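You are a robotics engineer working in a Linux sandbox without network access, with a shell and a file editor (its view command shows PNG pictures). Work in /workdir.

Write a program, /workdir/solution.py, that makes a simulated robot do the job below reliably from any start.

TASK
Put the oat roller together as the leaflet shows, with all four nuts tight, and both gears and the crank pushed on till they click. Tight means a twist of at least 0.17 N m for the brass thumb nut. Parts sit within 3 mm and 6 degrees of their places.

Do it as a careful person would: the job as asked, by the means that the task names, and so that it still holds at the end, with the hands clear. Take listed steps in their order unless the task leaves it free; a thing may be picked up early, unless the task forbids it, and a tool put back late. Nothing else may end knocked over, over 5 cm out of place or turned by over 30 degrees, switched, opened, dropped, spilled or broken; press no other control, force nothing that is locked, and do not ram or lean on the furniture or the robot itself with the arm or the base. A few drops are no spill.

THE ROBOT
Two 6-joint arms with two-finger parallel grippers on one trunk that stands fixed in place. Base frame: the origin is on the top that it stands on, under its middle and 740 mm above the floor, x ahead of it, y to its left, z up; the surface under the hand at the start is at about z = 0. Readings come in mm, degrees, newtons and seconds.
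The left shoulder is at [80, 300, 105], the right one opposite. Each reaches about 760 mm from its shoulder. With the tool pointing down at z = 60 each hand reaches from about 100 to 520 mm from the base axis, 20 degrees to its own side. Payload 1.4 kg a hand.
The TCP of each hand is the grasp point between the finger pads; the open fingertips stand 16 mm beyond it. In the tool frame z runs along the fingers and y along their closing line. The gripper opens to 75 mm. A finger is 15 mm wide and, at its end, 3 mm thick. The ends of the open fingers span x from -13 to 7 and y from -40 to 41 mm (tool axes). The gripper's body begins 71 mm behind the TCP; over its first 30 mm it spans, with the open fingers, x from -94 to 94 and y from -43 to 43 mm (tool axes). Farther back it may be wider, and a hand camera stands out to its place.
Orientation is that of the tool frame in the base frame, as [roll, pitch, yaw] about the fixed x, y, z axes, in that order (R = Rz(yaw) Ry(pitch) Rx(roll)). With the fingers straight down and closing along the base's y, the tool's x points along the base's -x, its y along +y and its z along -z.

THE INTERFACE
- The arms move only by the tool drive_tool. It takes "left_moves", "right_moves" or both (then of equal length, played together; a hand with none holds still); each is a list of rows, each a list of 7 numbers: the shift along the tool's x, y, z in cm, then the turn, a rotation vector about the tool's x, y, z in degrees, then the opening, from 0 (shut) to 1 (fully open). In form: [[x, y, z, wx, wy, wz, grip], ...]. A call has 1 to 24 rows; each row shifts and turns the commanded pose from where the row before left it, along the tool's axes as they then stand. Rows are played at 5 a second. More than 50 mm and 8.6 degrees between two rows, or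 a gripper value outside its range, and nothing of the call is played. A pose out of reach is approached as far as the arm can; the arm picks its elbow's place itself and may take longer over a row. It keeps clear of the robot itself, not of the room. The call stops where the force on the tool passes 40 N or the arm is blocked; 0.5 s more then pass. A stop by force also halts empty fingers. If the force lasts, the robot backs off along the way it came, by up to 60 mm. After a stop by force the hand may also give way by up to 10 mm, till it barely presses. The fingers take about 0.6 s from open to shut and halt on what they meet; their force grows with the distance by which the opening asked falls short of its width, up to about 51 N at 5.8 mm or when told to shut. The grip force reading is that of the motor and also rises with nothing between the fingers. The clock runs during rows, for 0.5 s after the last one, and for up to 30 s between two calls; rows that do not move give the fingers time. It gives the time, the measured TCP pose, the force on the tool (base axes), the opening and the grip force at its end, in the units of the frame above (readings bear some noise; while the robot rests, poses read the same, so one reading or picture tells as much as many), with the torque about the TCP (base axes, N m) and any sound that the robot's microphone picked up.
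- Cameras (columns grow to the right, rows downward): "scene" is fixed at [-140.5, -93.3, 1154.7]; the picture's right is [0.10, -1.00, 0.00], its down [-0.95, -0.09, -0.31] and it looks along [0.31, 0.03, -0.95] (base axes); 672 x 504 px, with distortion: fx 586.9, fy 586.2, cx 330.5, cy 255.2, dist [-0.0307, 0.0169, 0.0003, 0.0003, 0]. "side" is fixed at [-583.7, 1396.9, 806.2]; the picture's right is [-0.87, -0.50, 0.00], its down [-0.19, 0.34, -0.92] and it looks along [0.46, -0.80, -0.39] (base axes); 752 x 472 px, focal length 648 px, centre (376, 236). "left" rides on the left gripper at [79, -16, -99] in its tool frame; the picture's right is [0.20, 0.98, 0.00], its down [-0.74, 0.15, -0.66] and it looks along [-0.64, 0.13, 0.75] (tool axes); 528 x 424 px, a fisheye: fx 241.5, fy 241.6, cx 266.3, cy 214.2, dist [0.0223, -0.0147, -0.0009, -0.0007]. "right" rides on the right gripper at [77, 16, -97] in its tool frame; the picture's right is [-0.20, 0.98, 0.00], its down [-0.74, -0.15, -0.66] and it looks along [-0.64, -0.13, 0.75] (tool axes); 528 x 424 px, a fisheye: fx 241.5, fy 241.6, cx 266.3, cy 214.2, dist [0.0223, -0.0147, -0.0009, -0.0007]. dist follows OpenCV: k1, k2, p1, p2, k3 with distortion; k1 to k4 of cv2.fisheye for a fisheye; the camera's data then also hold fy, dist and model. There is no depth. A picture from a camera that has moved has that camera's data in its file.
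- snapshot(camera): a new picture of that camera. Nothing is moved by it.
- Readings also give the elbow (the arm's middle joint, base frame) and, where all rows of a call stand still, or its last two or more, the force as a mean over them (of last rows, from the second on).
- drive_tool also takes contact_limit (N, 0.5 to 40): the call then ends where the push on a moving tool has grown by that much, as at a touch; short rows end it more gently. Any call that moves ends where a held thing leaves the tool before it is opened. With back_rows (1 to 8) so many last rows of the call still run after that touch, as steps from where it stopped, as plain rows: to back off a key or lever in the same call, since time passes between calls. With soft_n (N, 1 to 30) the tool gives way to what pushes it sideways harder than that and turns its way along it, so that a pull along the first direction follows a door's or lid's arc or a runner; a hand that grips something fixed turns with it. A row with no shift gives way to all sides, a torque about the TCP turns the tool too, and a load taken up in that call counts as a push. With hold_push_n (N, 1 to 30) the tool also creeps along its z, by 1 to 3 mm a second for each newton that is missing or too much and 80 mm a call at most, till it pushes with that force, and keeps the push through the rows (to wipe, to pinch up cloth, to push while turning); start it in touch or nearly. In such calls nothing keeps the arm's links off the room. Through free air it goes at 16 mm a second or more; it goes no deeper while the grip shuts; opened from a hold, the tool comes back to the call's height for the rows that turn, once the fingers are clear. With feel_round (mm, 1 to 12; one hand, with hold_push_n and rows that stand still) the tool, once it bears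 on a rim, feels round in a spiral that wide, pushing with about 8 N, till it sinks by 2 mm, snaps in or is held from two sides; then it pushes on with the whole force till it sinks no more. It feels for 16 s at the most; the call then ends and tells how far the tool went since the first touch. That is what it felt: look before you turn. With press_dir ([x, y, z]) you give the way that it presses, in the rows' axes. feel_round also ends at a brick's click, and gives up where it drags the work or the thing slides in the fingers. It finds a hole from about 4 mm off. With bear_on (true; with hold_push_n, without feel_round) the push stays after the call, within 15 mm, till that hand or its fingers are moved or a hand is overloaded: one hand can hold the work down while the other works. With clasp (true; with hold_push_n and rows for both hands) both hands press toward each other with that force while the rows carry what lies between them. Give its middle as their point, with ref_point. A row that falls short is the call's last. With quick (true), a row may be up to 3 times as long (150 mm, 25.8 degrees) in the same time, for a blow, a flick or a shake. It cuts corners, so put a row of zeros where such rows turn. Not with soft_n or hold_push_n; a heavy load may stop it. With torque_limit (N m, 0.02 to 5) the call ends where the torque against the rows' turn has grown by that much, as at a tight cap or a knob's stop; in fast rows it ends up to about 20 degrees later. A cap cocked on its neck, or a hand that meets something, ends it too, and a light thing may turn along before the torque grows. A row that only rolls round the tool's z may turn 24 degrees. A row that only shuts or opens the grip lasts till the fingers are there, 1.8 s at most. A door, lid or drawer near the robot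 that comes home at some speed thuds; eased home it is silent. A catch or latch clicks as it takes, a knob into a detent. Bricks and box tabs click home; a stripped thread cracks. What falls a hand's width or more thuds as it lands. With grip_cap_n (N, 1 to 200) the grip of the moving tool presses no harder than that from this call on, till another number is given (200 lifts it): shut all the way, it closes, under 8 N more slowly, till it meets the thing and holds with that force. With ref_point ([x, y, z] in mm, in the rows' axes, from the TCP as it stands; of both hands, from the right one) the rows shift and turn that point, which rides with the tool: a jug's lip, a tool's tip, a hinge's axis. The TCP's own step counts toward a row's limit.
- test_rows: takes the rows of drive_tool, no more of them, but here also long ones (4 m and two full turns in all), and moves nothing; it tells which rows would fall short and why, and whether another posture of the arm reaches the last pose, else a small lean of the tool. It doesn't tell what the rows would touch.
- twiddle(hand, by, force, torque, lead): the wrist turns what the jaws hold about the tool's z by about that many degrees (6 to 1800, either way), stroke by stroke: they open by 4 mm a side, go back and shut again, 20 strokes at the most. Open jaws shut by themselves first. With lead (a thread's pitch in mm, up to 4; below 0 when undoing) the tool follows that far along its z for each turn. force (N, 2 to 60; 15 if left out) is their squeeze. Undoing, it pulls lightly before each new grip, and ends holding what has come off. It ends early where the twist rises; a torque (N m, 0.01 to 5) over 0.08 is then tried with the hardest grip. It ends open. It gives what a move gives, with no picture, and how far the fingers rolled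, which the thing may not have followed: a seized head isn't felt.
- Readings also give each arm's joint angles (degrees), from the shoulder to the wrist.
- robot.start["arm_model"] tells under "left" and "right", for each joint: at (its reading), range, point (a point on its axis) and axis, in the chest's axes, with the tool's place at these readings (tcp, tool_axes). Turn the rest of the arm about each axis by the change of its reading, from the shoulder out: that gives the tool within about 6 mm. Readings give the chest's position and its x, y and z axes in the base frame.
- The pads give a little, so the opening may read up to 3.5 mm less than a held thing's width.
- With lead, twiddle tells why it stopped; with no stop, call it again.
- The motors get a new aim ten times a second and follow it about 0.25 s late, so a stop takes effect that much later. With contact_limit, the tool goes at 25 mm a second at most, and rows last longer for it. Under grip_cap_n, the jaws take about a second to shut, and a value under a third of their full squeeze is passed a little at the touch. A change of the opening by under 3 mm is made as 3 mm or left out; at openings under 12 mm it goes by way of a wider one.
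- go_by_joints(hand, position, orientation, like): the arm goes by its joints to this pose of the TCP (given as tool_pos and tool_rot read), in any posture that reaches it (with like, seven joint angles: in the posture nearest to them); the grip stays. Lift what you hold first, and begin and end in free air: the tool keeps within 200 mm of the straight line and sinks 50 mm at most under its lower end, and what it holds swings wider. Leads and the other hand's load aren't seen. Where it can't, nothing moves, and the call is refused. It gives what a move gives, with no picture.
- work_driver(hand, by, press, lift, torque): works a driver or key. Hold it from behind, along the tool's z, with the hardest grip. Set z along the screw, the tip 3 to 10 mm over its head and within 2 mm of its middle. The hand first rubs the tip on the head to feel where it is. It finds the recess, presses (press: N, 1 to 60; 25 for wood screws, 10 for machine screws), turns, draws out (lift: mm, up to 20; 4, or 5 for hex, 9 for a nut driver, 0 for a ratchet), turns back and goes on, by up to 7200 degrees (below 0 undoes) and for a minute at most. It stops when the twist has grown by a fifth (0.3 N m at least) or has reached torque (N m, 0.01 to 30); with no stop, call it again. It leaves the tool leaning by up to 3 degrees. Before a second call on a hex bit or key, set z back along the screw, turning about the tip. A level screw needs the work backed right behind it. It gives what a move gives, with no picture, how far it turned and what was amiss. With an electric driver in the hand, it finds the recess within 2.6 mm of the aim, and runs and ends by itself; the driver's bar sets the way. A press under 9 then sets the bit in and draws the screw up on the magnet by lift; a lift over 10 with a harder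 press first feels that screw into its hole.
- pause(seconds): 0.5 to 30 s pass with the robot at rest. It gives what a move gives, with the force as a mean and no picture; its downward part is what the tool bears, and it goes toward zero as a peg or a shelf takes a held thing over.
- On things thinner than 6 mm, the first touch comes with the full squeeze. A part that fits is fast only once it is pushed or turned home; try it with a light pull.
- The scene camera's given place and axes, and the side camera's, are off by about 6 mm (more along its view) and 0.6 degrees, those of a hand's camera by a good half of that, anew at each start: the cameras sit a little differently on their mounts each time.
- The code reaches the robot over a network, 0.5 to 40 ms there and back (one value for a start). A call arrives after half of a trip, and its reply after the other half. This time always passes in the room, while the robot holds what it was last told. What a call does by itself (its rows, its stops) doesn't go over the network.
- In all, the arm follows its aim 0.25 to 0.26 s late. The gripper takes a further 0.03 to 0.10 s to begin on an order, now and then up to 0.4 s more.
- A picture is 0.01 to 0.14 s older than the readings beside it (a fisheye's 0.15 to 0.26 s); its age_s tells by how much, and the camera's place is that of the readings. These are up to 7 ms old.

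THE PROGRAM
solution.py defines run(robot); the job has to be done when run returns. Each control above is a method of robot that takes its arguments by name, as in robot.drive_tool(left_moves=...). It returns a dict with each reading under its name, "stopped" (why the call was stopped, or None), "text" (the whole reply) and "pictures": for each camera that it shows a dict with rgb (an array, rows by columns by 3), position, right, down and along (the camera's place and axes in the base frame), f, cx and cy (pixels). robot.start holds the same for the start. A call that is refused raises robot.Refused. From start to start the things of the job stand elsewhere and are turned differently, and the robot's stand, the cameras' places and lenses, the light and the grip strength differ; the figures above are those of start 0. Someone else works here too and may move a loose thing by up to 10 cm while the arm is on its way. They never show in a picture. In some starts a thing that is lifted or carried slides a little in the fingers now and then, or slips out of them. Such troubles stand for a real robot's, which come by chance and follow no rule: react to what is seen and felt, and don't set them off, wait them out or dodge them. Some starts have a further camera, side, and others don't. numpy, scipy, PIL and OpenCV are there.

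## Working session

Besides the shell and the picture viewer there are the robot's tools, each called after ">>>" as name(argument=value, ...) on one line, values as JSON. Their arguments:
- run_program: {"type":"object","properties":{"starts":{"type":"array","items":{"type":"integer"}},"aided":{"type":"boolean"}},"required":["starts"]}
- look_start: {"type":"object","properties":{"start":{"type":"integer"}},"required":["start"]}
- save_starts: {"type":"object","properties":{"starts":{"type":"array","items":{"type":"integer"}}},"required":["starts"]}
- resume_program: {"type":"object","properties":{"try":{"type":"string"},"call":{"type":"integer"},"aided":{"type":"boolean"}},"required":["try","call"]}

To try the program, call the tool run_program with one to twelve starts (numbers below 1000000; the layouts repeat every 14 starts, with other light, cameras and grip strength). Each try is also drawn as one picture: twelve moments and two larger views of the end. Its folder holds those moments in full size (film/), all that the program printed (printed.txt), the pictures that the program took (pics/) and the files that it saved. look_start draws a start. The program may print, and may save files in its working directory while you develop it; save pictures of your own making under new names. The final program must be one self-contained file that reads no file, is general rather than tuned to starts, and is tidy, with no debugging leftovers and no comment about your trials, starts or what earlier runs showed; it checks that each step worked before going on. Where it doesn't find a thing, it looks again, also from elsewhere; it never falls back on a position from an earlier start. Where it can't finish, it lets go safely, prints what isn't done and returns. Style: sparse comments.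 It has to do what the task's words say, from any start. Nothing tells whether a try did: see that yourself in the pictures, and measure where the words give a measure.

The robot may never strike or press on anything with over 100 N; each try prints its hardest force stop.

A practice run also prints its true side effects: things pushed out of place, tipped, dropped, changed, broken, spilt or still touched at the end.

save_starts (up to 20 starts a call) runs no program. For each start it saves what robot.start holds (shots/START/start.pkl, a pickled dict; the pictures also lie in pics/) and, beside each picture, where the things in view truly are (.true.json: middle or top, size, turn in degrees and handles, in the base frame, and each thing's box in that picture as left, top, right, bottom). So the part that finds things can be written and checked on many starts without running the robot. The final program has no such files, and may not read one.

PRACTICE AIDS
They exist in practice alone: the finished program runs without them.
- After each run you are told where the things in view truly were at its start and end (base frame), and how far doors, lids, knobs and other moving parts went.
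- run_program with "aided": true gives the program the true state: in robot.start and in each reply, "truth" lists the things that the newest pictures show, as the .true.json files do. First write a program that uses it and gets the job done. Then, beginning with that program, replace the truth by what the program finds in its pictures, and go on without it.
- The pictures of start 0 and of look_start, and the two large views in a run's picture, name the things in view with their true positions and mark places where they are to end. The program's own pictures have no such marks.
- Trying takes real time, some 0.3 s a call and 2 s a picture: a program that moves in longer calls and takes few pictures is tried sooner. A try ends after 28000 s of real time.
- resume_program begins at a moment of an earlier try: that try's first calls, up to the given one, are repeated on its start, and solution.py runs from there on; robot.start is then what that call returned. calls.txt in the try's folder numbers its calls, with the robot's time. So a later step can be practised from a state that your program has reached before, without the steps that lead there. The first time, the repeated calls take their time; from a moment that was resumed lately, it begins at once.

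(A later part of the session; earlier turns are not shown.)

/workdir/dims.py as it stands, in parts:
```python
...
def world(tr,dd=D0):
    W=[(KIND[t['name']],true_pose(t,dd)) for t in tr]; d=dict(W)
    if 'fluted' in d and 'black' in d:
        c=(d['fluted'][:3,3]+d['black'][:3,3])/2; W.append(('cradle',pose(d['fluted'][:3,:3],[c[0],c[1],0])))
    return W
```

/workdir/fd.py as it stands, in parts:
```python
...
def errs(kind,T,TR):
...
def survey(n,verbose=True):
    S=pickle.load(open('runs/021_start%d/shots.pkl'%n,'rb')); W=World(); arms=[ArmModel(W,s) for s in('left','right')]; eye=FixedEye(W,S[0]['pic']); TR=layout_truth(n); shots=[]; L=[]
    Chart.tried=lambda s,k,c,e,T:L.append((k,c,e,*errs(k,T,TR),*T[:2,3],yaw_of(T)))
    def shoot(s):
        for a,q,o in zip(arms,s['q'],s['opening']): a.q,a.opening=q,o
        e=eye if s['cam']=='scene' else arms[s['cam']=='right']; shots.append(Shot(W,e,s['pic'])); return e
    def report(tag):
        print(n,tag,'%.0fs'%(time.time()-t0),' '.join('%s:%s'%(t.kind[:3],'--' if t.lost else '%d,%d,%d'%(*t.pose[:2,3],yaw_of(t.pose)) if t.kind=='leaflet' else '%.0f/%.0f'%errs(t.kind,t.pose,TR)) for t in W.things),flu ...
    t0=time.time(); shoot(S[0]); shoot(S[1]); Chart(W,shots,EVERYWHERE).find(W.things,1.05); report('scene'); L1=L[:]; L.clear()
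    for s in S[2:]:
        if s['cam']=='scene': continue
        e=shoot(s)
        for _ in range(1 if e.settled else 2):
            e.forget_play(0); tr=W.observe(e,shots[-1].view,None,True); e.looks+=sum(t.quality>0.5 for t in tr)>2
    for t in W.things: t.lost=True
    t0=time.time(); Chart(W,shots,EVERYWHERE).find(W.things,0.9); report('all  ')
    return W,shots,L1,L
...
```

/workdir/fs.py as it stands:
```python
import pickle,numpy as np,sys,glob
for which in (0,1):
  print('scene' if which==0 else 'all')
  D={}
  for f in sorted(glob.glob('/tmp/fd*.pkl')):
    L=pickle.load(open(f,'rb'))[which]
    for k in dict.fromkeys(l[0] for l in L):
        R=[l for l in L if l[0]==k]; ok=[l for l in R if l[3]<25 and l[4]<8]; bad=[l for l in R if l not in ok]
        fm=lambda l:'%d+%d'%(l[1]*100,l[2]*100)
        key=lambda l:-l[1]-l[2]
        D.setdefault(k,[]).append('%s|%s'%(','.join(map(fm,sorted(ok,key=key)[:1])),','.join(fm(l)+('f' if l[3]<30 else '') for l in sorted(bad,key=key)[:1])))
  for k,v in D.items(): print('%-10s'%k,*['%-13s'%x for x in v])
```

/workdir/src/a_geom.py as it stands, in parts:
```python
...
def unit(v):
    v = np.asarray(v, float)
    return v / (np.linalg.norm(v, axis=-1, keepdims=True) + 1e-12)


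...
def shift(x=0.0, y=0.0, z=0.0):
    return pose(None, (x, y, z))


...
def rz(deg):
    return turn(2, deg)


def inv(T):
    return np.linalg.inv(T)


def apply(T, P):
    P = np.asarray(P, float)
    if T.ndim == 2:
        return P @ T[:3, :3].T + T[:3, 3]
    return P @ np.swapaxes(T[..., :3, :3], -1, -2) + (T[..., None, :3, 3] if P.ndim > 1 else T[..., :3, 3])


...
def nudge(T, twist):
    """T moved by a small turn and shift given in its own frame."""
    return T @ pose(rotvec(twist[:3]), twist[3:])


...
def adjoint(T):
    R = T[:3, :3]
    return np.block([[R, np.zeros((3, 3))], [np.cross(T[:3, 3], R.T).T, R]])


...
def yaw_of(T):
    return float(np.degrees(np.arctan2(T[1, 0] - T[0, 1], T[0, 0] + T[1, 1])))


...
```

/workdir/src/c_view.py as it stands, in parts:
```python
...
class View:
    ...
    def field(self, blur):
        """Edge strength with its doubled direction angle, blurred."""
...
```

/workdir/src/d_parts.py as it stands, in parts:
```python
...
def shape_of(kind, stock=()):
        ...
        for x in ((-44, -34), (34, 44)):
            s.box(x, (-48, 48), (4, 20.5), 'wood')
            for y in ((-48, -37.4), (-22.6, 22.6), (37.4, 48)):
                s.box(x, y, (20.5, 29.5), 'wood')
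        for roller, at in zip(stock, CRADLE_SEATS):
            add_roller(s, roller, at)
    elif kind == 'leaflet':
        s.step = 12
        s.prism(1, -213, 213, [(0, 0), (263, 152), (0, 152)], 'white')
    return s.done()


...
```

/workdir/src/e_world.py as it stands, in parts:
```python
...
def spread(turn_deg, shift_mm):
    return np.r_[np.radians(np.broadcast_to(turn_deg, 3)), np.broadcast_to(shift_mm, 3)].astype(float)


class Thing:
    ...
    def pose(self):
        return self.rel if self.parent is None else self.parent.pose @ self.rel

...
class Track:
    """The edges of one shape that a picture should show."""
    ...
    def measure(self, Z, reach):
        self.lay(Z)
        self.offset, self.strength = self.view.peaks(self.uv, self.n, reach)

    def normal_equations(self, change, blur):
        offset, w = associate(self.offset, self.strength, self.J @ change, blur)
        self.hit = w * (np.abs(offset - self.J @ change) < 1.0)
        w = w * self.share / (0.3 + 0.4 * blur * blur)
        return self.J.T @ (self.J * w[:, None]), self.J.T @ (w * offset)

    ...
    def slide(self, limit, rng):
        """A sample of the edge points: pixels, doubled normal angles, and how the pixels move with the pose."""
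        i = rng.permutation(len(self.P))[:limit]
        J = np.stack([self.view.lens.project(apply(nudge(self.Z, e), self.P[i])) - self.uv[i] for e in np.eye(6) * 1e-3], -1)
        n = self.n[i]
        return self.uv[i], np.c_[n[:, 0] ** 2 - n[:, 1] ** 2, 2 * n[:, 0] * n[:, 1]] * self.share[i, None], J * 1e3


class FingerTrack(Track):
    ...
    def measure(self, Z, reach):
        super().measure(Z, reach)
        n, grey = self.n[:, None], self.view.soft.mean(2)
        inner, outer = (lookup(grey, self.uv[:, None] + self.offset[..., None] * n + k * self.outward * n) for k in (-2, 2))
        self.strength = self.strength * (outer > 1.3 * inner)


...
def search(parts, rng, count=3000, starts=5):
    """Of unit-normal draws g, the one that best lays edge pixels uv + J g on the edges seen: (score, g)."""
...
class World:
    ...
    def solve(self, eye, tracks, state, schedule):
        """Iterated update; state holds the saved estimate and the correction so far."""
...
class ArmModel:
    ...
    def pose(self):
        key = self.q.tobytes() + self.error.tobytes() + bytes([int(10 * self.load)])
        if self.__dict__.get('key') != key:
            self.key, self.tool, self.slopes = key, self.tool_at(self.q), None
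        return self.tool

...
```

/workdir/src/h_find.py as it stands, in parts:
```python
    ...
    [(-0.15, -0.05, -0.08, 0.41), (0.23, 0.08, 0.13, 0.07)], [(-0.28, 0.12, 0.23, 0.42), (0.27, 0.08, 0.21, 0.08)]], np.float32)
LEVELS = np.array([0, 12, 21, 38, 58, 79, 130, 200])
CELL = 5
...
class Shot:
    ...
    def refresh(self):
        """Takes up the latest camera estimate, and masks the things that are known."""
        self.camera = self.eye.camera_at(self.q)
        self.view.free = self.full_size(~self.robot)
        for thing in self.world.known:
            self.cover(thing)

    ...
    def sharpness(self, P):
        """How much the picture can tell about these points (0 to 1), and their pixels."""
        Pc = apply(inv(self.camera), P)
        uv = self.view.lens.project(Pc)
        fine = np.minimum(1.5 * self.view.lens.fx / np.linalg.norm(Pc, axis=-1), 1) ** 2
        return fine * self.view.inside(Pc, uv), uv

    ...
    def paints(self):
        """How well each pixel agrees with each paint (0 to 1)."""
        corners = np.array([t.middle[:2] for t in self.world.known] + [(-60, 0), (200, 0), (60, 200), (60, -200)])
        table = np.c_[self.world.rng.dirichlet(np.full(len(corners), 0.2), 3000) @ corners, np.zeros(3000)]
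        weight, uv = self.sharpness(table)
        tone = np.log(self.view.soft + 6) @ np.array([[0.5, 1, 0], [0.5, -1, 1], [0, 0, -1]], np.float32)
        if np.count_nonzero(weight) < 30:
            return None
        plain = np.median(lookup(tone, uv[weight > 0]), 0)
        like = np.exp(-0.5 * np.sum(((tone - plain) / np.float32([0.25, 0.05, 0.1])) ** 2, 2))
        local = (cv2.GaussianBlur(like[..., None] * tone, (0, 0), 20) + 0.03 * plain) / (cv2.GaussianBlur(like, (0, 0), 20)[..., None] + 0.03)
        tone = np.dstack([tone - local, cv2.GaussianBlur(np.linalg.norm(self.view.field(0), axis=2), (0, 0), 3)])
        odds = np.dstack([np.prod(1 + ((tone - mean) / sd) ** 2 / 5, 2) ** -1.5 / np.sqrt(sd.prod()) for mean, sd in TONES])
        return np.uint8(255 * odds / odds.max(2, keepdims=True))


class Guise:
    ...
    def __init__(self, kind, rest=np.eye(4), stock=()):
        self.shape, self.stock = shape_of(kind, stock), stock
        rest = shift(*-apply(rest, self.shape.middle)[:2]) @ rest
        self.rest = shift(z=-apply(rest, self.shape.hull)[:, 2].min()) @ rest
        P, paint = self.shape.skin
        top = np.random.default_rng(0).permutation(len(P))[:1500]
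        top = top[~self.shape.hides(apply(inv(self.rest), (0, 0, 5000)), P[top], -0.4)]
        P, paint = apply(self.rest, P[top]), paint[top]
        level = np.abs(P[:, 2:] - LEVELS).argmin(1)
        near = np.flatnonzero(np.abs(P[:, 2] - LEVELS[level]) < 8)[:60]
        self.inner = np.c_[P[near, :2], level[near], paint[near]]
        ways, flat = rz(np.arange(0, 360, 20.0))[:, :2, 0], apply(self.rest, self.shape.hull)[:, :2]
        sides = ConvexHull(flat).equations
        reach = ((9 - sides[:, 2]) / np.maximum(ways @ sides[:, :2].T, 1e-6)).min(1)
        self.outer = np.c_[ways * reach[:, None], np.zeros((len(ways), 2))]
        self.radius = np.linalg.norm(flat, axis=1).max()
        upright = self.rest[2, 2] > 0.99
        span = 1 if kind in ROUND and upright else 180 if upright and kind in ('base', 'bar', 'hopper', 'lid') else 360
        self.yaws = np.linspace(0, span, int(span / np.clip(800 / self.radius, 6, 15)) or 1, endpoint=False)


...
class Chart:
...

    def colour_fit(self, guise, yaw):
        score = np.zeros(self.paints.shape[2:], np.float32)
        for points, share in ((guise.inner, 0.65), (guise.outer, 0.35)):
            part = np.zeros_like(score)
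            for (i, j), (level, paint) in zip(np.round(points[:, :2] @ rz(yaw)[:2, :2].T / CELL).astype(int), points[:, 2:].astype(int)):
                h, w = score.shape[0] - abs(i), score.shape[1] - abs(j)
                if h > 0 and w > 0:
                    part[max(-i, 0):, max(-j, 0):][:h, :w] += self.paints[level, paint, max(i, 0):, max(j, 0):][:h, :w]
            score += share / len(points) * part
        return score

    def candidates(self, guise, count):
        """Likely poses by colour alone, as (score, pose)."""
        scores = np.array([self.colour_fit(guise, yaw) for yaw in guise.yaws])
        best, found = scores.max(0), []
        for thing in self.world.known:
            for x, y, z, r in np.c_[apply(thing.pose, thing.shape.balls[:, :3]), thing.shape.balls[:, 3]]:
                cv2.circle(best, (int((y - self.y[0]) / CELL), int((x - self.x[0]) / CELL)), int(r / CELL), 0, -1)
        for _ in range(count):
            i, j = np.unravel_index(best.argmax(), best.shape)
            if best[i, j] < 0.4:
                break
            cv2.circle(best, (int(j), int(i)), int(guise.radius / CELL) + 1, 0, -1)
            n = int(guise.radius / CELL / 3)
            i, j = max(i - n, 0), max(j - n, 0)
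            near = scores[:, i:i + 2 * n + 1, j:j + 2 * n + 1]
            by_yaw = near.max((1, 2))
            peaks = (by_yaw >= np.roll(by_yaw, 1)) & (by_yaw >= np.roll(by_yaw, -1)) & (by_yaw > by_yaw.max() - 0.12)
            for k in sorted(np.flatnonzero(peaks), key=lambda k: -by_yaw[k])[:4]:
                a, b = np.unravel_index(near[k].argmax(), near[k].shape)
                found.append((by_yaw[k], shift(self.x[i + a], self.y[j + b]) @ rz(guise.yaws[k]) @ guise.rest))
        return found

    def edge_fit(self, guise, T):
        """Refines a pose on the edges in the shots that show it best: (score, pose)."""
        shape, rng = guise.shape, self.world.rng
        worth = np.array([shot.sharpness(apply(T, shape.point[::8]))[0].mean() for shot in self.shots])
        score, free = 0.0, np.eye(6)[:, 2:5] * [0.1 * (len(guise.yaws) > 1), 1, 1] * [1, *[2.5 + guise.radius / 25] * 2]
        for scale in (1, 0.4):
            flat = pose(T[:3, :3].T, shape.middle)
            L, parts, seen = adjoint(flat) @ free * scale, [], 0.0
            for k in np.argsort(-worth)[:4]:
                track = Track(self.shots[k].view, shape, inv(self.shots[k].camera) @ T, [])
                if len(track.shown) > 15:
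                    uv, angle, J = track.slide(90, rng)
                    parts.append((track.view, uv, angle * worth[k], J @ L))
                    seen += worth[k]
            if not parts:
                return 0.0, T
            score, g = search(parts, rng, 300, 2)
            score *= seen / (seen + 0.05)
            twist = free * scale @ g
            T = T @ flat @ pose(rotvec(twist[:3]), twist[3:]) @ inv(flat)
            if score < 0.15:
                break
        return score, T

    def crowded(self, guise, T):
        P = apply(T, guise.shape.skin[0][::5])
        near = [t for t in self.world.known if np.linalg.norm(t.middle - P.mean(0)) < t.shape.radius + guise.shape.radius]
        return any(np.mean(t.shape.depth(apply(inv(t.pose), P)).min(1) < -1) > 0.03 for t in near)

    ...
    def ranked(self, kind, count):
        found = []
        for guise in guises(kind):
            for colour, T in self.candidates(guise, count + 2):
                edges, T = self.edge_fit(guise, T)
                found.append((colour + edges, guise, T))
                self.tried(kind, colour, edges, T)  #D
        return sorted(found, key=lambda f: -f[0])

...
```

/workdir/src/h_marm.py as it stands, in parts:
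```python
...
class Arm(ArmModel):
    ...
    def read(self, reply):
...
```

View /tmp/v.jpg

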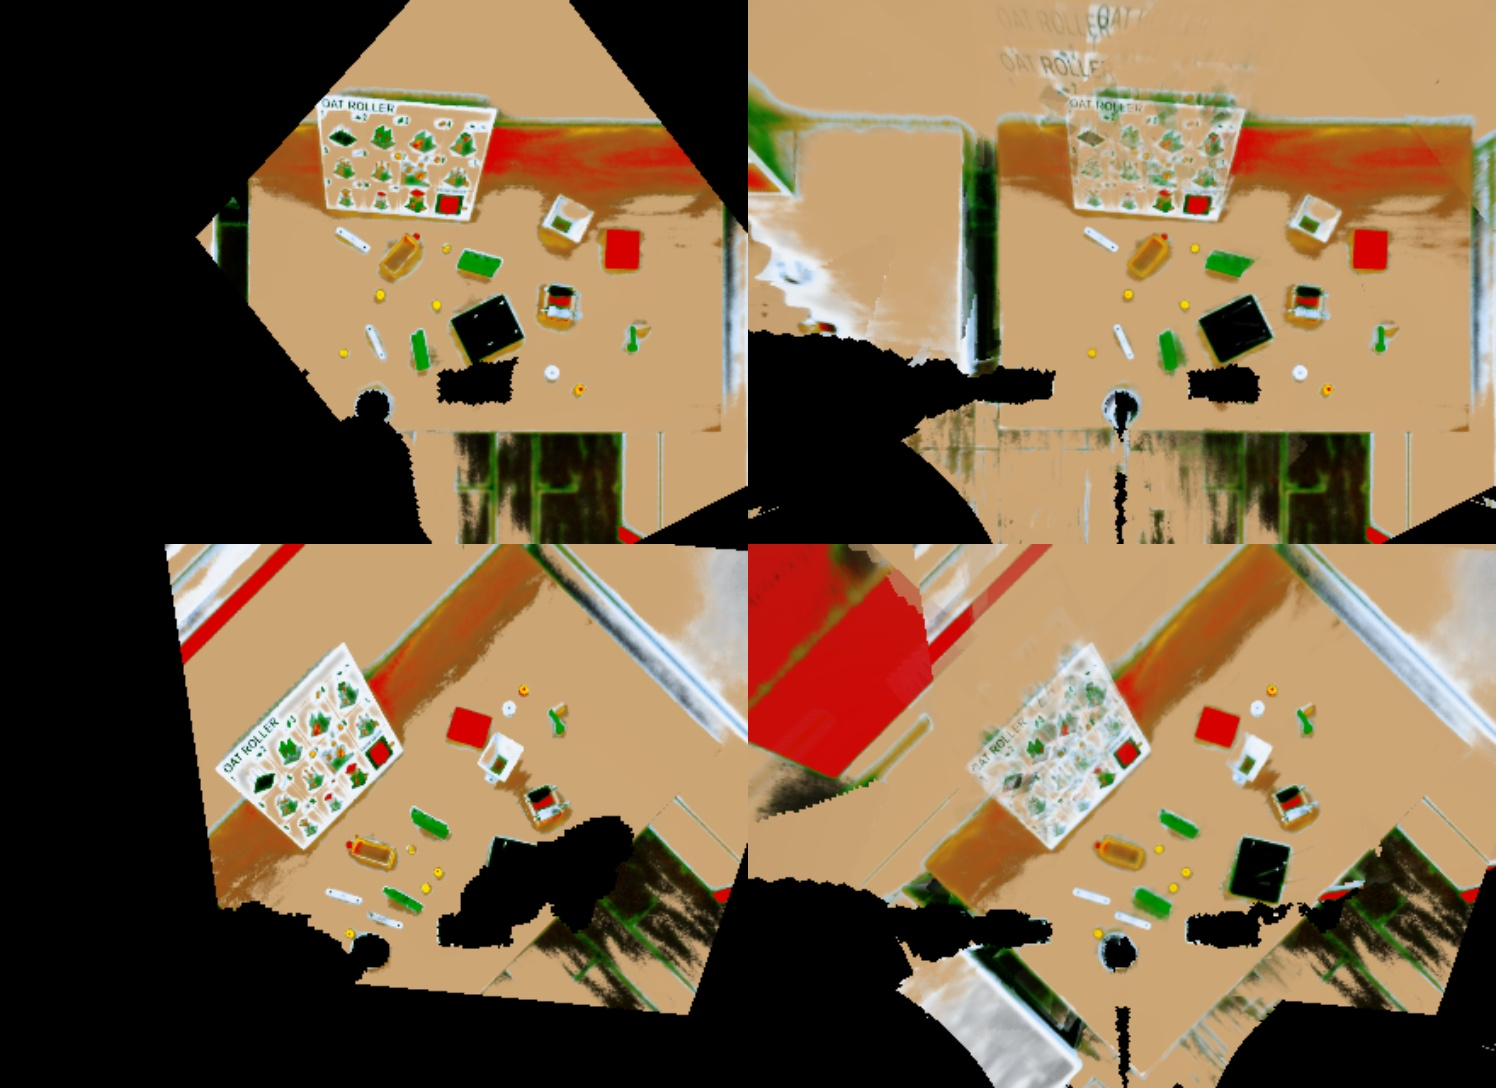

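```bash
cd /workdir && cat > ed.py <<'E'
def sub(f,a,b):
    f='/workdir/src/'+f if '/' not in f else f
    s=open(f).read(); assert s.count(a)==1,(f,s.count(a),a); open(f,'w').write(s.replace(a,b))
def between(f,a,b,new):
    f='/workdir/src/'+f if '/' not in f else f
    s=open(f).read(); assert s.count(a)==1,(f,s.count(a),a); i=s.index(a); j=s.index(b,i) if b else len(s); open(f,'w').write(s[:i]+new+s[j:])
E
python3 - <<'E'
from ed import *
f='h_find.py'
between(f,"        like = np.exp(-0.5 * np.sum(((tone - plain)","        odds =","""        tone -= plain
        busy = cv2.GaussianBlur(np.linalg.norm(self.view.field(0), axis=2), (0, 0), 3)
        light, red, yellow = tone.transpose(2, 0, 1)
        bare = np.float32((busy < 0.25) & (light > -0.75) & (yellow > -0.08 - 0.3 * np.minimum(light, 0)) & (red < 0.1 - 0.12 * light))
        local = cv2.GaussianBlur(bare[..., None] * tone, (0, 0), 16) / (cv2.GaussianBlur(bare, (0, 0), 16)[..., None] + 0.03)
        tone = np.dstack([tone - local, busy])
""")
between(f,"        ways, flat = rz(","        self.radius =","""        flat = apply(self.rest, self.shape.hull)[:, :2]
        sides, ways = ConvexHull(flat).equations, unit(rz(np.arange(-30, 330, 30.0))[:, :2, 0] * np.ptp(flat, axis=0))
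        reach = ((11 - sides[:, 2]) / np.maximum(ways @ sides[:, :2].T, 1e-6)).min(1)
        self.outer = (ways * reach[:, None]).reshape(4, 3, 2)
""")
sub(f,"        self.inner = np.c_[P[near, :2], level[near], paint[near]]\n","        self.inner, self.level, self.paint = P[near, :2], level[near], paint[near]\n")
between(f,"    def colour_fit(","        for thing in self.world.known:\n            for x, y","""    def colour_fit(self, guise):
        \"\"\"For each yaw and place, how well the thing's paints show there, with bare table on all four sides.\"\"\"
        def mean(maps, points, yaw):
            total = np.zeros_like(around)
            for image, (i, j) in zip(maps, np.round(points @ rz(yaw)[:2, :2].T / CELL).astype(int)):
                h, w = max(len(self.x) - abs(i), 0), max(len(self.y) - abs(j), 0)
                total[max(-i, 0):, max(-j, 0):][:h, :w] += image[max(i, 0):, max(j, 0):][:h, :w]
            return total / len(points)

        P = self.paints[[0, int(np.median(guise.level))]]
        around = np.maximum(P[:, 0], 0.7 * P[:, -1]) * (1 - 0.7 * P[:, np.bincount(guise.paint).argmax()])
        around = (around + 0.5 * np.maximum(1 - 2 * P.max(1), 0)).max(0) + 0.05
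        inner = [self.paints[level, paint] for level, paint in zip(guise.level, guise.paint)]
        return np.array([mean(inner, guise.inner, yaw) * np.prod([mean([around] * 3, side, yaw) for side in guise.outer], 0) ** 0.25
                         for yaw in guise.yaws])

    def candidates(self, guise, count):
        \"\"\"Likely poses by colour alone, as (score, pose).\"\"\"
        x, y = self.x[:, None], self.y
        scores = self.colour_fit(guise)
        if guise.shape is shape_of('leaflet', ()):
            facing = np.radians(guise.yaws)[:, None, None]
            scores *= x * np.cos(facing) + y * np.sin(facing) > 250
        else:
            scores *= (np.hypot(x - 60, np.abs(y) - 300) < 880) & (x > -250)
        best, found = scores.max(0), []
""")
sub(f,"best[i, j] < 0.4","best[i, j] < 0.2")
sub(f,"by_yaw.max() - 0.12","0.75 * by_yaw.max()")
sub('d_parts.py',"(0, 152)], 'white')","(0, 152)], 'steel')")
E
sed -i 's/find(W.things,1.05)/find(W.things,0.85)/; s/find(W.things,0.9)/find(W.things,0.7)/' fd.py
export OMP_NUM_THREADS=1 OPENBLAS_NUM_THREADS=1; (python3 fd.py 28 29 30 > /tmp/a.txt 2>&1 &  python3 fd.py 35 36 37 >/tmp/b.txt 2>&1; wait; cat /tmp/a.txt /tmp/b.txt); python3 fs.py
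```

```text
28 scene 9s bas:5/0 lea:-- lid:5/0 hop:6/0 fra:3/0 fra:5/0 cra:-- flu:-- bla:-- box:7/1 cra:2/1 bar:-- bar:6/1 whi:4/0 bra:4/0 nut:-- nut:-- nut:8/0 nut:7/0
28 all   7s bas:5/0 lea:-- lid:4/1 hop:5/0 fra:4/1 fra:3/0 cra:4/1 flu:4/1 bla:4/1 box:6/1 cra:2/2 bar:5/1 bar:4/0 whi:3/0 bra:4/0 nut:111/0 nut:5/0 nut:6/0 nut:6/0
29 scene 5s bas:18/1 lea:-- lid:19/1 hop:18/1 fra:18/1 fra:18/2 cra:-- flu:-- bla:-- box:19/1 cra:-- bar:15/0 bar:18/0 whi:-- bra:17/0 nut:17/0 nut:52/0 nut:16/0 nut:21/0
29 all   12s bas:18/1 lea:-- lid:19/1 hop:19/0 fra:8/180 fra:18/1 cra:19/0 flu:18/0 bla:19/0 box:20/2 cra:19/0 bar:303/39 bar:17/0 whi:21/0 bra:19/0 nut:53/0 nut:17/0 nut:17/0 nut:20/0
30 scene 6s bas:1/0 lea:-- lid:6/0 hop:10/3 fra:4/1 fra:2/0 cra:-- flu:-- bla:-- box:2/0 cra:6/1 bar:1/0 bar:4/1 whi:6/0 bra:485/0 nut:176/0 nut:490/0 nut:4/0 nut:6/0
30 all   8s bas:2/1 lea:-- lid:6/1 hop:7/1 fra:16/180 fra:4/0 cra:6/0 flu:5/0 bla:6/0 box:4/1 cra:6/1 bar:2/1 bar:5/0 whi:6/0 bra:4/0 nut:6/0 nut:173/0 nut:5/0 nut:5/0
35 scene 7s bas:-- lea:-- lid:1/1 hop:4/0 fra:4/1 fra:6/0 cra:-- flu:-- bla:-- box:24/178 cra:3/0 bar:-- bar:8/0 whi:3/0 bra:2/0 nut:8/0 nut:7/0 nut:227/0 nut:6/0
35 all   9s bas:3/1 lea:-- lid:1/1 hop:5/1 fra:-- fra:4/1 cra:4/0 flu:4/0 bla:4/0 box:23/180 cra:2/1 bar:3/1 bar:5/0 whi:3/0 bra:4/0 nut:6/0 nut:228/0 nut:6/0 nut:6/0
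36 scene 7s bas:-- lea:447,59,45 lid:15/1 hop:13/0 fra:11/1 fra:9/0 cra:-- flu:-- bla:-- box:10/0 cra:17/1 bar:9/0 bar:10/1 whi:14/0 bra:606/0 nut:13/0 nut:11/0 nut:567/0 nut:11/0
36 all   7s bas:11/1 lea:-- lid:13/0 hop:11/1 fra:12/1 fra:11/0 cra:11/179 flu:37/179 bla:22/179 box:12/1 cra:16/2 bar:11/0 bar:11/0 whi:13/0 bra:607/0 nut:11/0 nut:11/0 nut:567/0 nut:12/0
37 scene 5s bas:8/1 lea:-- lid:11/1 hop:6/0 fra:5/0 fra:8/2 cra:-- flu:-- bla:-- box:6/1 cra:14/2 bar:-- bar:3/2 whi:9/0 bra:10/0 nut:148/0 nut:5/0 nut:6/0 nut:7/0
37 all   8s bas:7/1 lea:-- lid:10/1 hop:7/1 fra:4/1 fra:6/1 cra:11/2 flu:11/2 bla:11/2 box:6/1 cra:14/2 bar:3/1 bar:2/1 whi:9/0 bra:9/0 nut:7/0 nut:6/0 nut:150/0 nut:7/0
scene
base       63+41|54+10f  54+45|48+11f  56+36|42+18   48+33|45+22   |40+13        70+36|53+2f  
leaflet    |24+39        |31+23        |42+11        |37+11        |33+54        |34+26       
lid        72+53|62+30f  72+57|60+43f  72+58|68+34f  68+55|59+39f  70+44|67+33f  74+66|68+40f 
hopper     65+41|62+22f  73+34|66+22f  62+30|59+23f  72+36|62+21f  69+24|63+19f  77+48|65+23f 
frame      62+40|71+23f  56+34|53+19f  69+35|76+25f  58+32|63+26f  70+25|67+18f  77+32|67+30f 
cradle     49+28|57+25f  58+22|54+21f  48+25|50+22f  45+28|50+25f  47+14|58+17f  61+21|57+20f 
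box        65+42|61+42f  56+38|53+31   63+39|61+38f  49+34|53+37f  69+35|63+36f  58+31|54+33f 
crank      63+45|61+24   |50+28        60+35|44+28   71+41|47+30   69+38|57+10   58+44|60+23  
bar        60+41|56+12   70+35|56+18   68+39|60+14   62+34|55+23   71+31|58+26   58+29|58+22  
white gear 76+47|56+20   |49+29        68+48|60+28   69+59|53+20   85+43|56+11   80+54|53+19  
brass gear 80+55|72+44   59+54|73+39   63+51|73+45   72+49|66+45   55+44|69+38   61+54|54+40  
nut        88+45|53+21   83+39|79+35   80+46|65+45   84+47|75+42   83+38|72+40   83+48|69+37  
all
base       60+41|49+7f   53+39|43+33   55+35|46+3f   51+37|40+24   57+40|38+25   58+42|47+14f 
leaflet    |29+13        |34+21        |33+3         |41+20        |36+20        |39+17       
lid        70+53|62+23f  75+55|63+38f  73+55|71+37f  67+54|59+40f  67+52|64+29f  71+63|65+26f 
hopper     52+37|50+19f  55+34|54+19f  60+32|54+14f  61+35|58+23f  71+28|58+11f  58+44|52+13f 
frame      52+36|55+22f  56+33|58+25f  64+35|64+26f  50+34|53+26f  55+38|52+28f  60+40|51+13f 
cradle     48+29|53+24f  55+24|48+24f  52+26|49+18f  50+31|50+28f  48+21|55+19f  58+24|50+22f 
box        56+41|54+13f  50+36|47+30   55+34|56+23f  |56+35f       53+43|53+38f  52+39|47+36f 
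crank      60+40|51+25   56+44|47+25   59+36|47+22   69+39|42+26   67+36|47+23   59+40|53+20  
bar        63+37|50+20   58+32|55+22   69+35|61+22   64+38|54+18   73+34|53+22   64+32|56+3   
white gear 81+51|48+6    85+52|54+8    71+49|56+19   78+56|57+26   85+43|58+8    85+54|56+5   
brass gear 80+52|66+40   61+48|62+37   63+53|66+41   65+48|70+41   57+45|71+41   70+56|52+44  
nut        81+44|56+38   75+38|68+31   81+45|75+37   86+41|76+36   80+41|76+42   71+52|72+47  
```

```bash
cd /workdir && python3 - <<'E'
from ed import *
f='h_find.py'
sub(f,"130, 200])","130, 200, 263])")
between(f,"        near = np.flatnonzero(np.abs(P[:, 2] - LEVELS[level]) < 8)","        flat = apply","""        near = np.flatnonzero(np.abs(P[:, 2] - LEVELS[level]) < 8)
        shares = np.sqrt(np.bincount(paint[near]))
        near = np.concatenate([near[paint[near] == k][:int(60 * share / shares.sum())] for k, share in enumerate(shares)])
        self.inner, self.level, self.paint = P[near, :2], level[near], paint[near]
""")
sub(f,"""        self.outer = (ways * reach[:, None]).reshape(4, 3, 2)
""","""        self.outer = (ways * reach[:, None]).reshape(4, 3, 2)
        self.outer_level = level[cKDTree(P[:, :2]).query(self.outer)[1]]
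""")
between(f,"        P = self.paints[[0, int","    def candidates","""        P = self.paints
        around = np.maximum(P[:, 0], 0.7 * P[:, -1]) * (1 - 0.7 * P[:, np.bincount(guise.paint).argmax()])
        around += 0.5 * np.maximum(1 - 2 * P.max(1), 0) + 0.05
        around = np.maximum(around, around[0])
        inner = [P[level, paint] for level, paint in zip(guise.level, guise.paint)]
        sides = [([around[level] for level in levels], points) for levels, points in zip(guise.outer_level, guise.outer)]
        return np.array([mean(inner, guise.inner, yaw) * np.prod([mean(*side, yaw) for side in sides], 0) ** 0.25 for yaw in guise.yaws])

""")
sub(f,"np.zeros_like(around)","np.zeros_like(maps[0])")
between(f,"    def edge_fit(","    def crowded(","""    def tracks(self, shape, T, count):
        \"\"\"A shape's edges in the shots that show it best, each with a weight.\"\"\"
        worth = np.array([shot.sharpness(apply(T, shape.point[::8]))[0].mean() for shot in self.shots])
        found = [(Track(self.shots[k].view, shape, inv(self.shots[k].camera) @ T, []), worth[k]) for k in np.argsort(-worth)[:count]]
        return [(track, weight) for track, weight in found if len(track.shown) > 15]

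    def edge_fit(self, guise, T):
        \"\"\"Slides and turns a pose onto the edges seen: (score, pose).\"\"\"
        score, free = 0.0, np.eye(6)[:, 2:5] * [0.1 * (len(guise.yaws) > 1), *[2.5 + guise.radius / 16] * 2]
        for scale in (1, 0.4):
            flat, tracks = pose(T[:3, :3].T, guise.shape.middle), self.tracks(guise.shape, T, 4)
            if not tracks:
                return 0.0, T
            parts = [(track.view, *track.slide(90, self.world.rng), weight) for track, weight in tracks]
            score, g = search([(view, uv, angle * weight, J @ adjoint(flat) @ free * scale) for view, uv, angle, J, weight in parts],
                              self.world.rng, 400, 2)
            T = nudge(T @ flat, free * scale @ g) @ inv(flat)
            if score < 0.15:
                break
        return score, T

    def match(self, shape, T, only=None):
        \"\"\"The share of a shape's edges (or of `only` some) that the shots show just where they belong.\"\"\"
        slack = adjoint(shift(*shape.middle)) @ np.diag(spread(0.3, 1.2) ** 2) @ adjoint(shift(*shape.middle)).T
        hits, total = 0.0, 0.03
        for track, weight in self.tracks(shape, T, 6):
            track.measure(track.Z, 3)
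            change = np.zeros(6)
            for blur in (1.3, 0.9, 0.7, 0.6):
                H, b = track.normal_equations(change, blur)
                change = np.linalg.solve(H + inv(slack), b)
            share = track.share * (1 if only is None else only[track.shown])
            weight *= min(share.sum() / 12, 1)
            hits, total = hits + weight * np.minimum(track.hit * 1.6, 1) @ share / (share.sum() + 1e-6), total + weight
        return hits / total

""")
sub(f,"""                found.append((colour + edges, guise, T))
                self.tried(kind, colour, edges, T)  #D""","""                match = self.match(guise.shape, T) if edges > 0.15 else 0
                found.append((0.4 * colour + edges + 0.6 * match, guise, T))
                self.tried(kind, colour, edges, match, T)  #D""")
sub('/workdir/fd.py',"lambda s,k,c,e,T:L.append((k,c,e,*errs(k,T,TR),*T[:2,3],yaw_of(T)))","lambda s,k,c,e,m,T:L.append((k,c,e,*errs(k,T,TR),m,*T[:2,3],yaw_of(T)))")
sub('/workdir/fs.py',"'%d+%d'%(l[1]*100,l[2]*100)","'%d+%d+%d'%(l[1]*100,l[2]*100,l[5]*100)")
sub('/workdir/fs.py',"-l[1]-l[2]","-0.4*l[1]-l[2]-0.6*l[5]")
sub('/workdir/fs.py',"%-13s","%-18s")
E
sed -i 's/find(W.things,0.85)/find(W.things,0.9)/; s/find(W.things,0.7)/find(W.things,0.75)/' fd.py
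export OMP_NUM_THREADS=1 OPENBLAS_NUM_THREADS=1; (python3 fd.py 28 29 30 > /tmp/a.txt 2>&1 &  python3 fd.py 35 36 37 >/tmp/b.txt 2>&1; wait; cat /tmp/a.txt /tmp/b.txt); python3 fs.py
```

```text
28 scene 6s bas:5/0 lea:534,154,0 lid:4/1 hop:6/0 fra:3/0 fra:5/0 cra:4/0 flu:4/0 bla:4/0 box:7/2 cra:2/1 bar:-- bar:6/0 whi:3/0 bra:4/0 nut:-- nut:4/0 nut:8/0 nut:7/0
28 all   8s bas:5/0 lea:-- lid:4/1 hop:5/1 fra:4/1 fra:4/1 cra:4/0 flu:4/0 bla:4/0 box:6/1 cra:2/1 bar:5/1 bar:4/1 whi:3/0 bra:4/0 nut:5/0 nut:6/0 nut:111/0 nut:6/0
29 scene 5s bas:17/1 lea:-- lid:18/1 hop:18/0 fra:8/179 fra:18/1 cra:16/0 flu:16/0 bla:17/0 box:21/4 cra:-- bar:-- bar:17/0 whi:-- bra:17/0 nut:52/0 nut:21/0 nut:17/0 nut:16/0
29 all   14s bas:17/1 lea:-- lid:19/0 hop:17/0 fra:8/180 fra:16/0 cra:17/0 flu:17/0 bla:17/0 box:20/3 cra:17/0 bar:394/53 bar:16/0 whi:19/0 bra:17/0 nut:53/0 nut:16/0 nut:19/0 nut:17/0
30 scene 7s bas:2/0 lea:571,-73,-4 lid:6/0 hop:9/1 fra:2/0 fra:3/0 cra:-- flu:-- bla:-- box:3/2 cra:6/2 bar:1/0 bar:4/0 whi:5/0 bra:4/0 nut:176/0 nut:6/0 nut:4/0 nut:4/0
30 all   11s bas:3/1 lea:563,-182,-4 lid:6/0 hop:7/1 fra:4/0 fra:2/0 cra:5/0 flu:5/0 bla:6/0 box:4/0 cra:6/0 bar:1/1 bar:5/0 whi:6/0 bra:4/0 nut:6/0 nut:173/0 nut:5/0 nut:5/0
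35 scene 6s bas:3/1 lea:455,208,44 lid:1/1 hop:5/0 fra:4/1 fra:6/1 cra:-- flu:-- bla:-- box:22/177 cra:2/0 bar:-- bar:7/0 whi:3/0 bra:2/0 nut:8/0 nut:6/0 nut:227/0 nut:6/0
35 all   11s bas:-- lea:-- lid:2/1 hop:5/1 fra:4/1 fra:4/0 cra:4/1 flu:5/1 bla:4/1 box:4/1 cra:3/1 bar:2/1 bar:5/1 whi:3/0 bra:4/0 nut:6/0 nut:229/0 nut:6/0 nut:5/0
36 scene 6s bas:-- lea:448,58,45 lid:15/1 hop:13/1 fra:11/0 fra:9/1 cra:-- flu:-- bla:-- box:10/1 cra:18/2 bar:10/0 bar:9/0 whi:14/0 bra:17/0 nut:13/0 nut:11/0 nut:11/0 nut:51/0
36 all   10s bas:11/1 lea:449,59,45 lid:13/0 hop:11/0 fra:12/1 fra:11/1 cra:-- flu:-- bla:-- box:12/1 cra:16/2 bar:11/0 bar:11/0 whi:13/0 bra:16/0 nut:11/0 nut:11/0 nut:12/0 nut:51/0
37 scene 6s bas:8/1 lea:-- lid:11/1 hop:6/0 fra:8/1 fra:5/0 cra:-- flu:-- bla:-- box:6/2 cra:15/2 bar:-- bar:4/1 whi:8/0 bra:10/0 nut:148/0 nut:5/0 nut:6/0 nut:7/0
37 all   10s bas:8/1 lea:387,229,43 lid:11/1 hop:8/1 fra:4/0 fra:6/1 cra:11/2 flu:12/2 bla:10/2 box:7/2 cra:13/2 bar:3/2 bar:2/0 whi:9/0 bra:9/0 nut:6/0 nut:7/0 nut:150/0 nut:7/0
scene
base       56+50+74|45+27+30  47+44+73|39+26+34f 38+47+64|38+27+32  37+39+71|40+24+28  |36+13+0           64+46+78|48+3+0f  
leaflet    |27+58+69          |33+17+31          |44+78+95          |39+60+81          |45+58+80          |31+27+50         
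lid        67+53+84|61+32+45f 69+61+88|58+46+53f 71+57+85|65+38+50f 64+61+86|58+45+49f 70+51+82|63+30+52f 74+71+87|66+45+45f
hopper     68+39+77|41+88+0   73+37+79|66+25+48f 64+34+59|64+25+37f 76+37+81|65+22+48f 69+28+68|64+23+47f 77+50+78|67+24+39f
frame      72+32+84|77+25+68f 69+37+87|70+25+76f 68+41+80|71+26+60f 71+34+83|64+32+69f 70+30+74|72+20+61f 70+38+76|72+33+61f
cradle     47+28+74|43+20+69f 56+26+78|44+23+74f 45+28+70|40+14+0   |41+31+68f         43+17+64|42+17+62f 57+24+61|51+23+61f
box        59+44+81|57+44+78f 55+37+58|51+34+40  57+43+76|56+38+54f |57+35+65f         68+40+81|58+36+55f 57+37+82|46+34+80f
crank      63+49+76|55+31+30  |50+28+27          60+37+65|48+16+37f 71+44+65|47+30+35  70+40+62|40+20+42  59+47+74|52+28+33 
bar        61+45+84|56+19+17  71+38+84|57+34+43  69+40+82|61+25+34  64+36+92|63+15+36f 71+36+89|58+25+47  58+31+75|58+22+58 
white gear 76+52+85|56+19+17  |55+25+39          65+55+76|60+33+44  65+62+95|48+22+39  84+46+81|53+21+34  79+57+95|52+18+28 
brass gear 80+58+91|72+45+47  60+58+93|75+42+48  63+59+77|73+48+43  73+55+86|70+42+51  55+47+83|69+41+40  61+62+89|54+43+48 
nut        83+47+85|46+6+0    84+39+84|72+38+40  80+53+87|74+34+85  83+51+86|74+46+83  82+40+79|80+46+88  83+49+78|69+39+76 
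all
base       53+46+76|41+2+0f   45+40+76|40+25+37  47+36+71|34+11+0   |38+29+29          50+42+70|36+10+0   52+41+72|41+3+0f  
leaflet    |31+27+54          |36+23+38          |35+38+66          |33+27+50          |37+54+86          |40+55+84         
lid        65+57+86|62+22+31f 72+57+87|27+39+45f 71+59+84|67+41+48f 64+56+85|59+43+54f 67+53+80|59+27+44f 69+65+85|60+34+47f
hopper     56+38+74|54+28+40f 62+33+68|57+23+35f 64+33+62|61+26+42f 67+37+70|59+22+36f 73+30+57|66+25+36f 67+46+67|59+14+0f 
frame      64+32+84|62+22+64f 66+35+82|57+23+72f 67+38+81|63+27+67f 57+37+84|56+28+65f 57+38+77|67+27+61f 59+37+77|63+23+58f
cradle     45+29+72|41+25+69f 50+26+71|43+26+68f 47+26+66|39+23+63f 48+28+65|41+14+0f  45+19+59|40+13+0   50+26+61|44+26+57f
box        53+42+74|50+40+68f 47+34+56|44+29+38  56+37+73|50+29+66f 50+39+75|53+9+0    49+46+67|47+43+62f 50+41+73|43+37+69f
crank      62+43+73|48+34+28  56+45+66|44+29+34  59+42+70|47+25+37  68+40+64|41+25+35  66+38+63|43+22+41  59+42+73|49+22+26 
bar        63+38+79|50+18+26  58+31+81|55+32+36  69+37+81|61+26+26  64+39+79|57+12+0   74+39+83|57+14+0   60+33+78|61+10+0  
white gear 73+54+85|50+10+0   72+53+84|49+8+0    64+55+81|51+11+0   68+58+92|48+26+31  77+45+80|52+15+25  78+55+89|53+11+0  
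brass gear 79+54+87|66+41+42  60+51+85|60+36+51  63+60+77|67+43+48  66+49+83|69+43+48  58+46+70|71+43+44  72+58+80|55+46+46 
nut        76+45+70|54+39+83  67+36+81|62+32+56  80+46+85|72+37+87  80+46+79|70+36+78  79+42+71|79+48+78  72+54+77|71+49+72 
```

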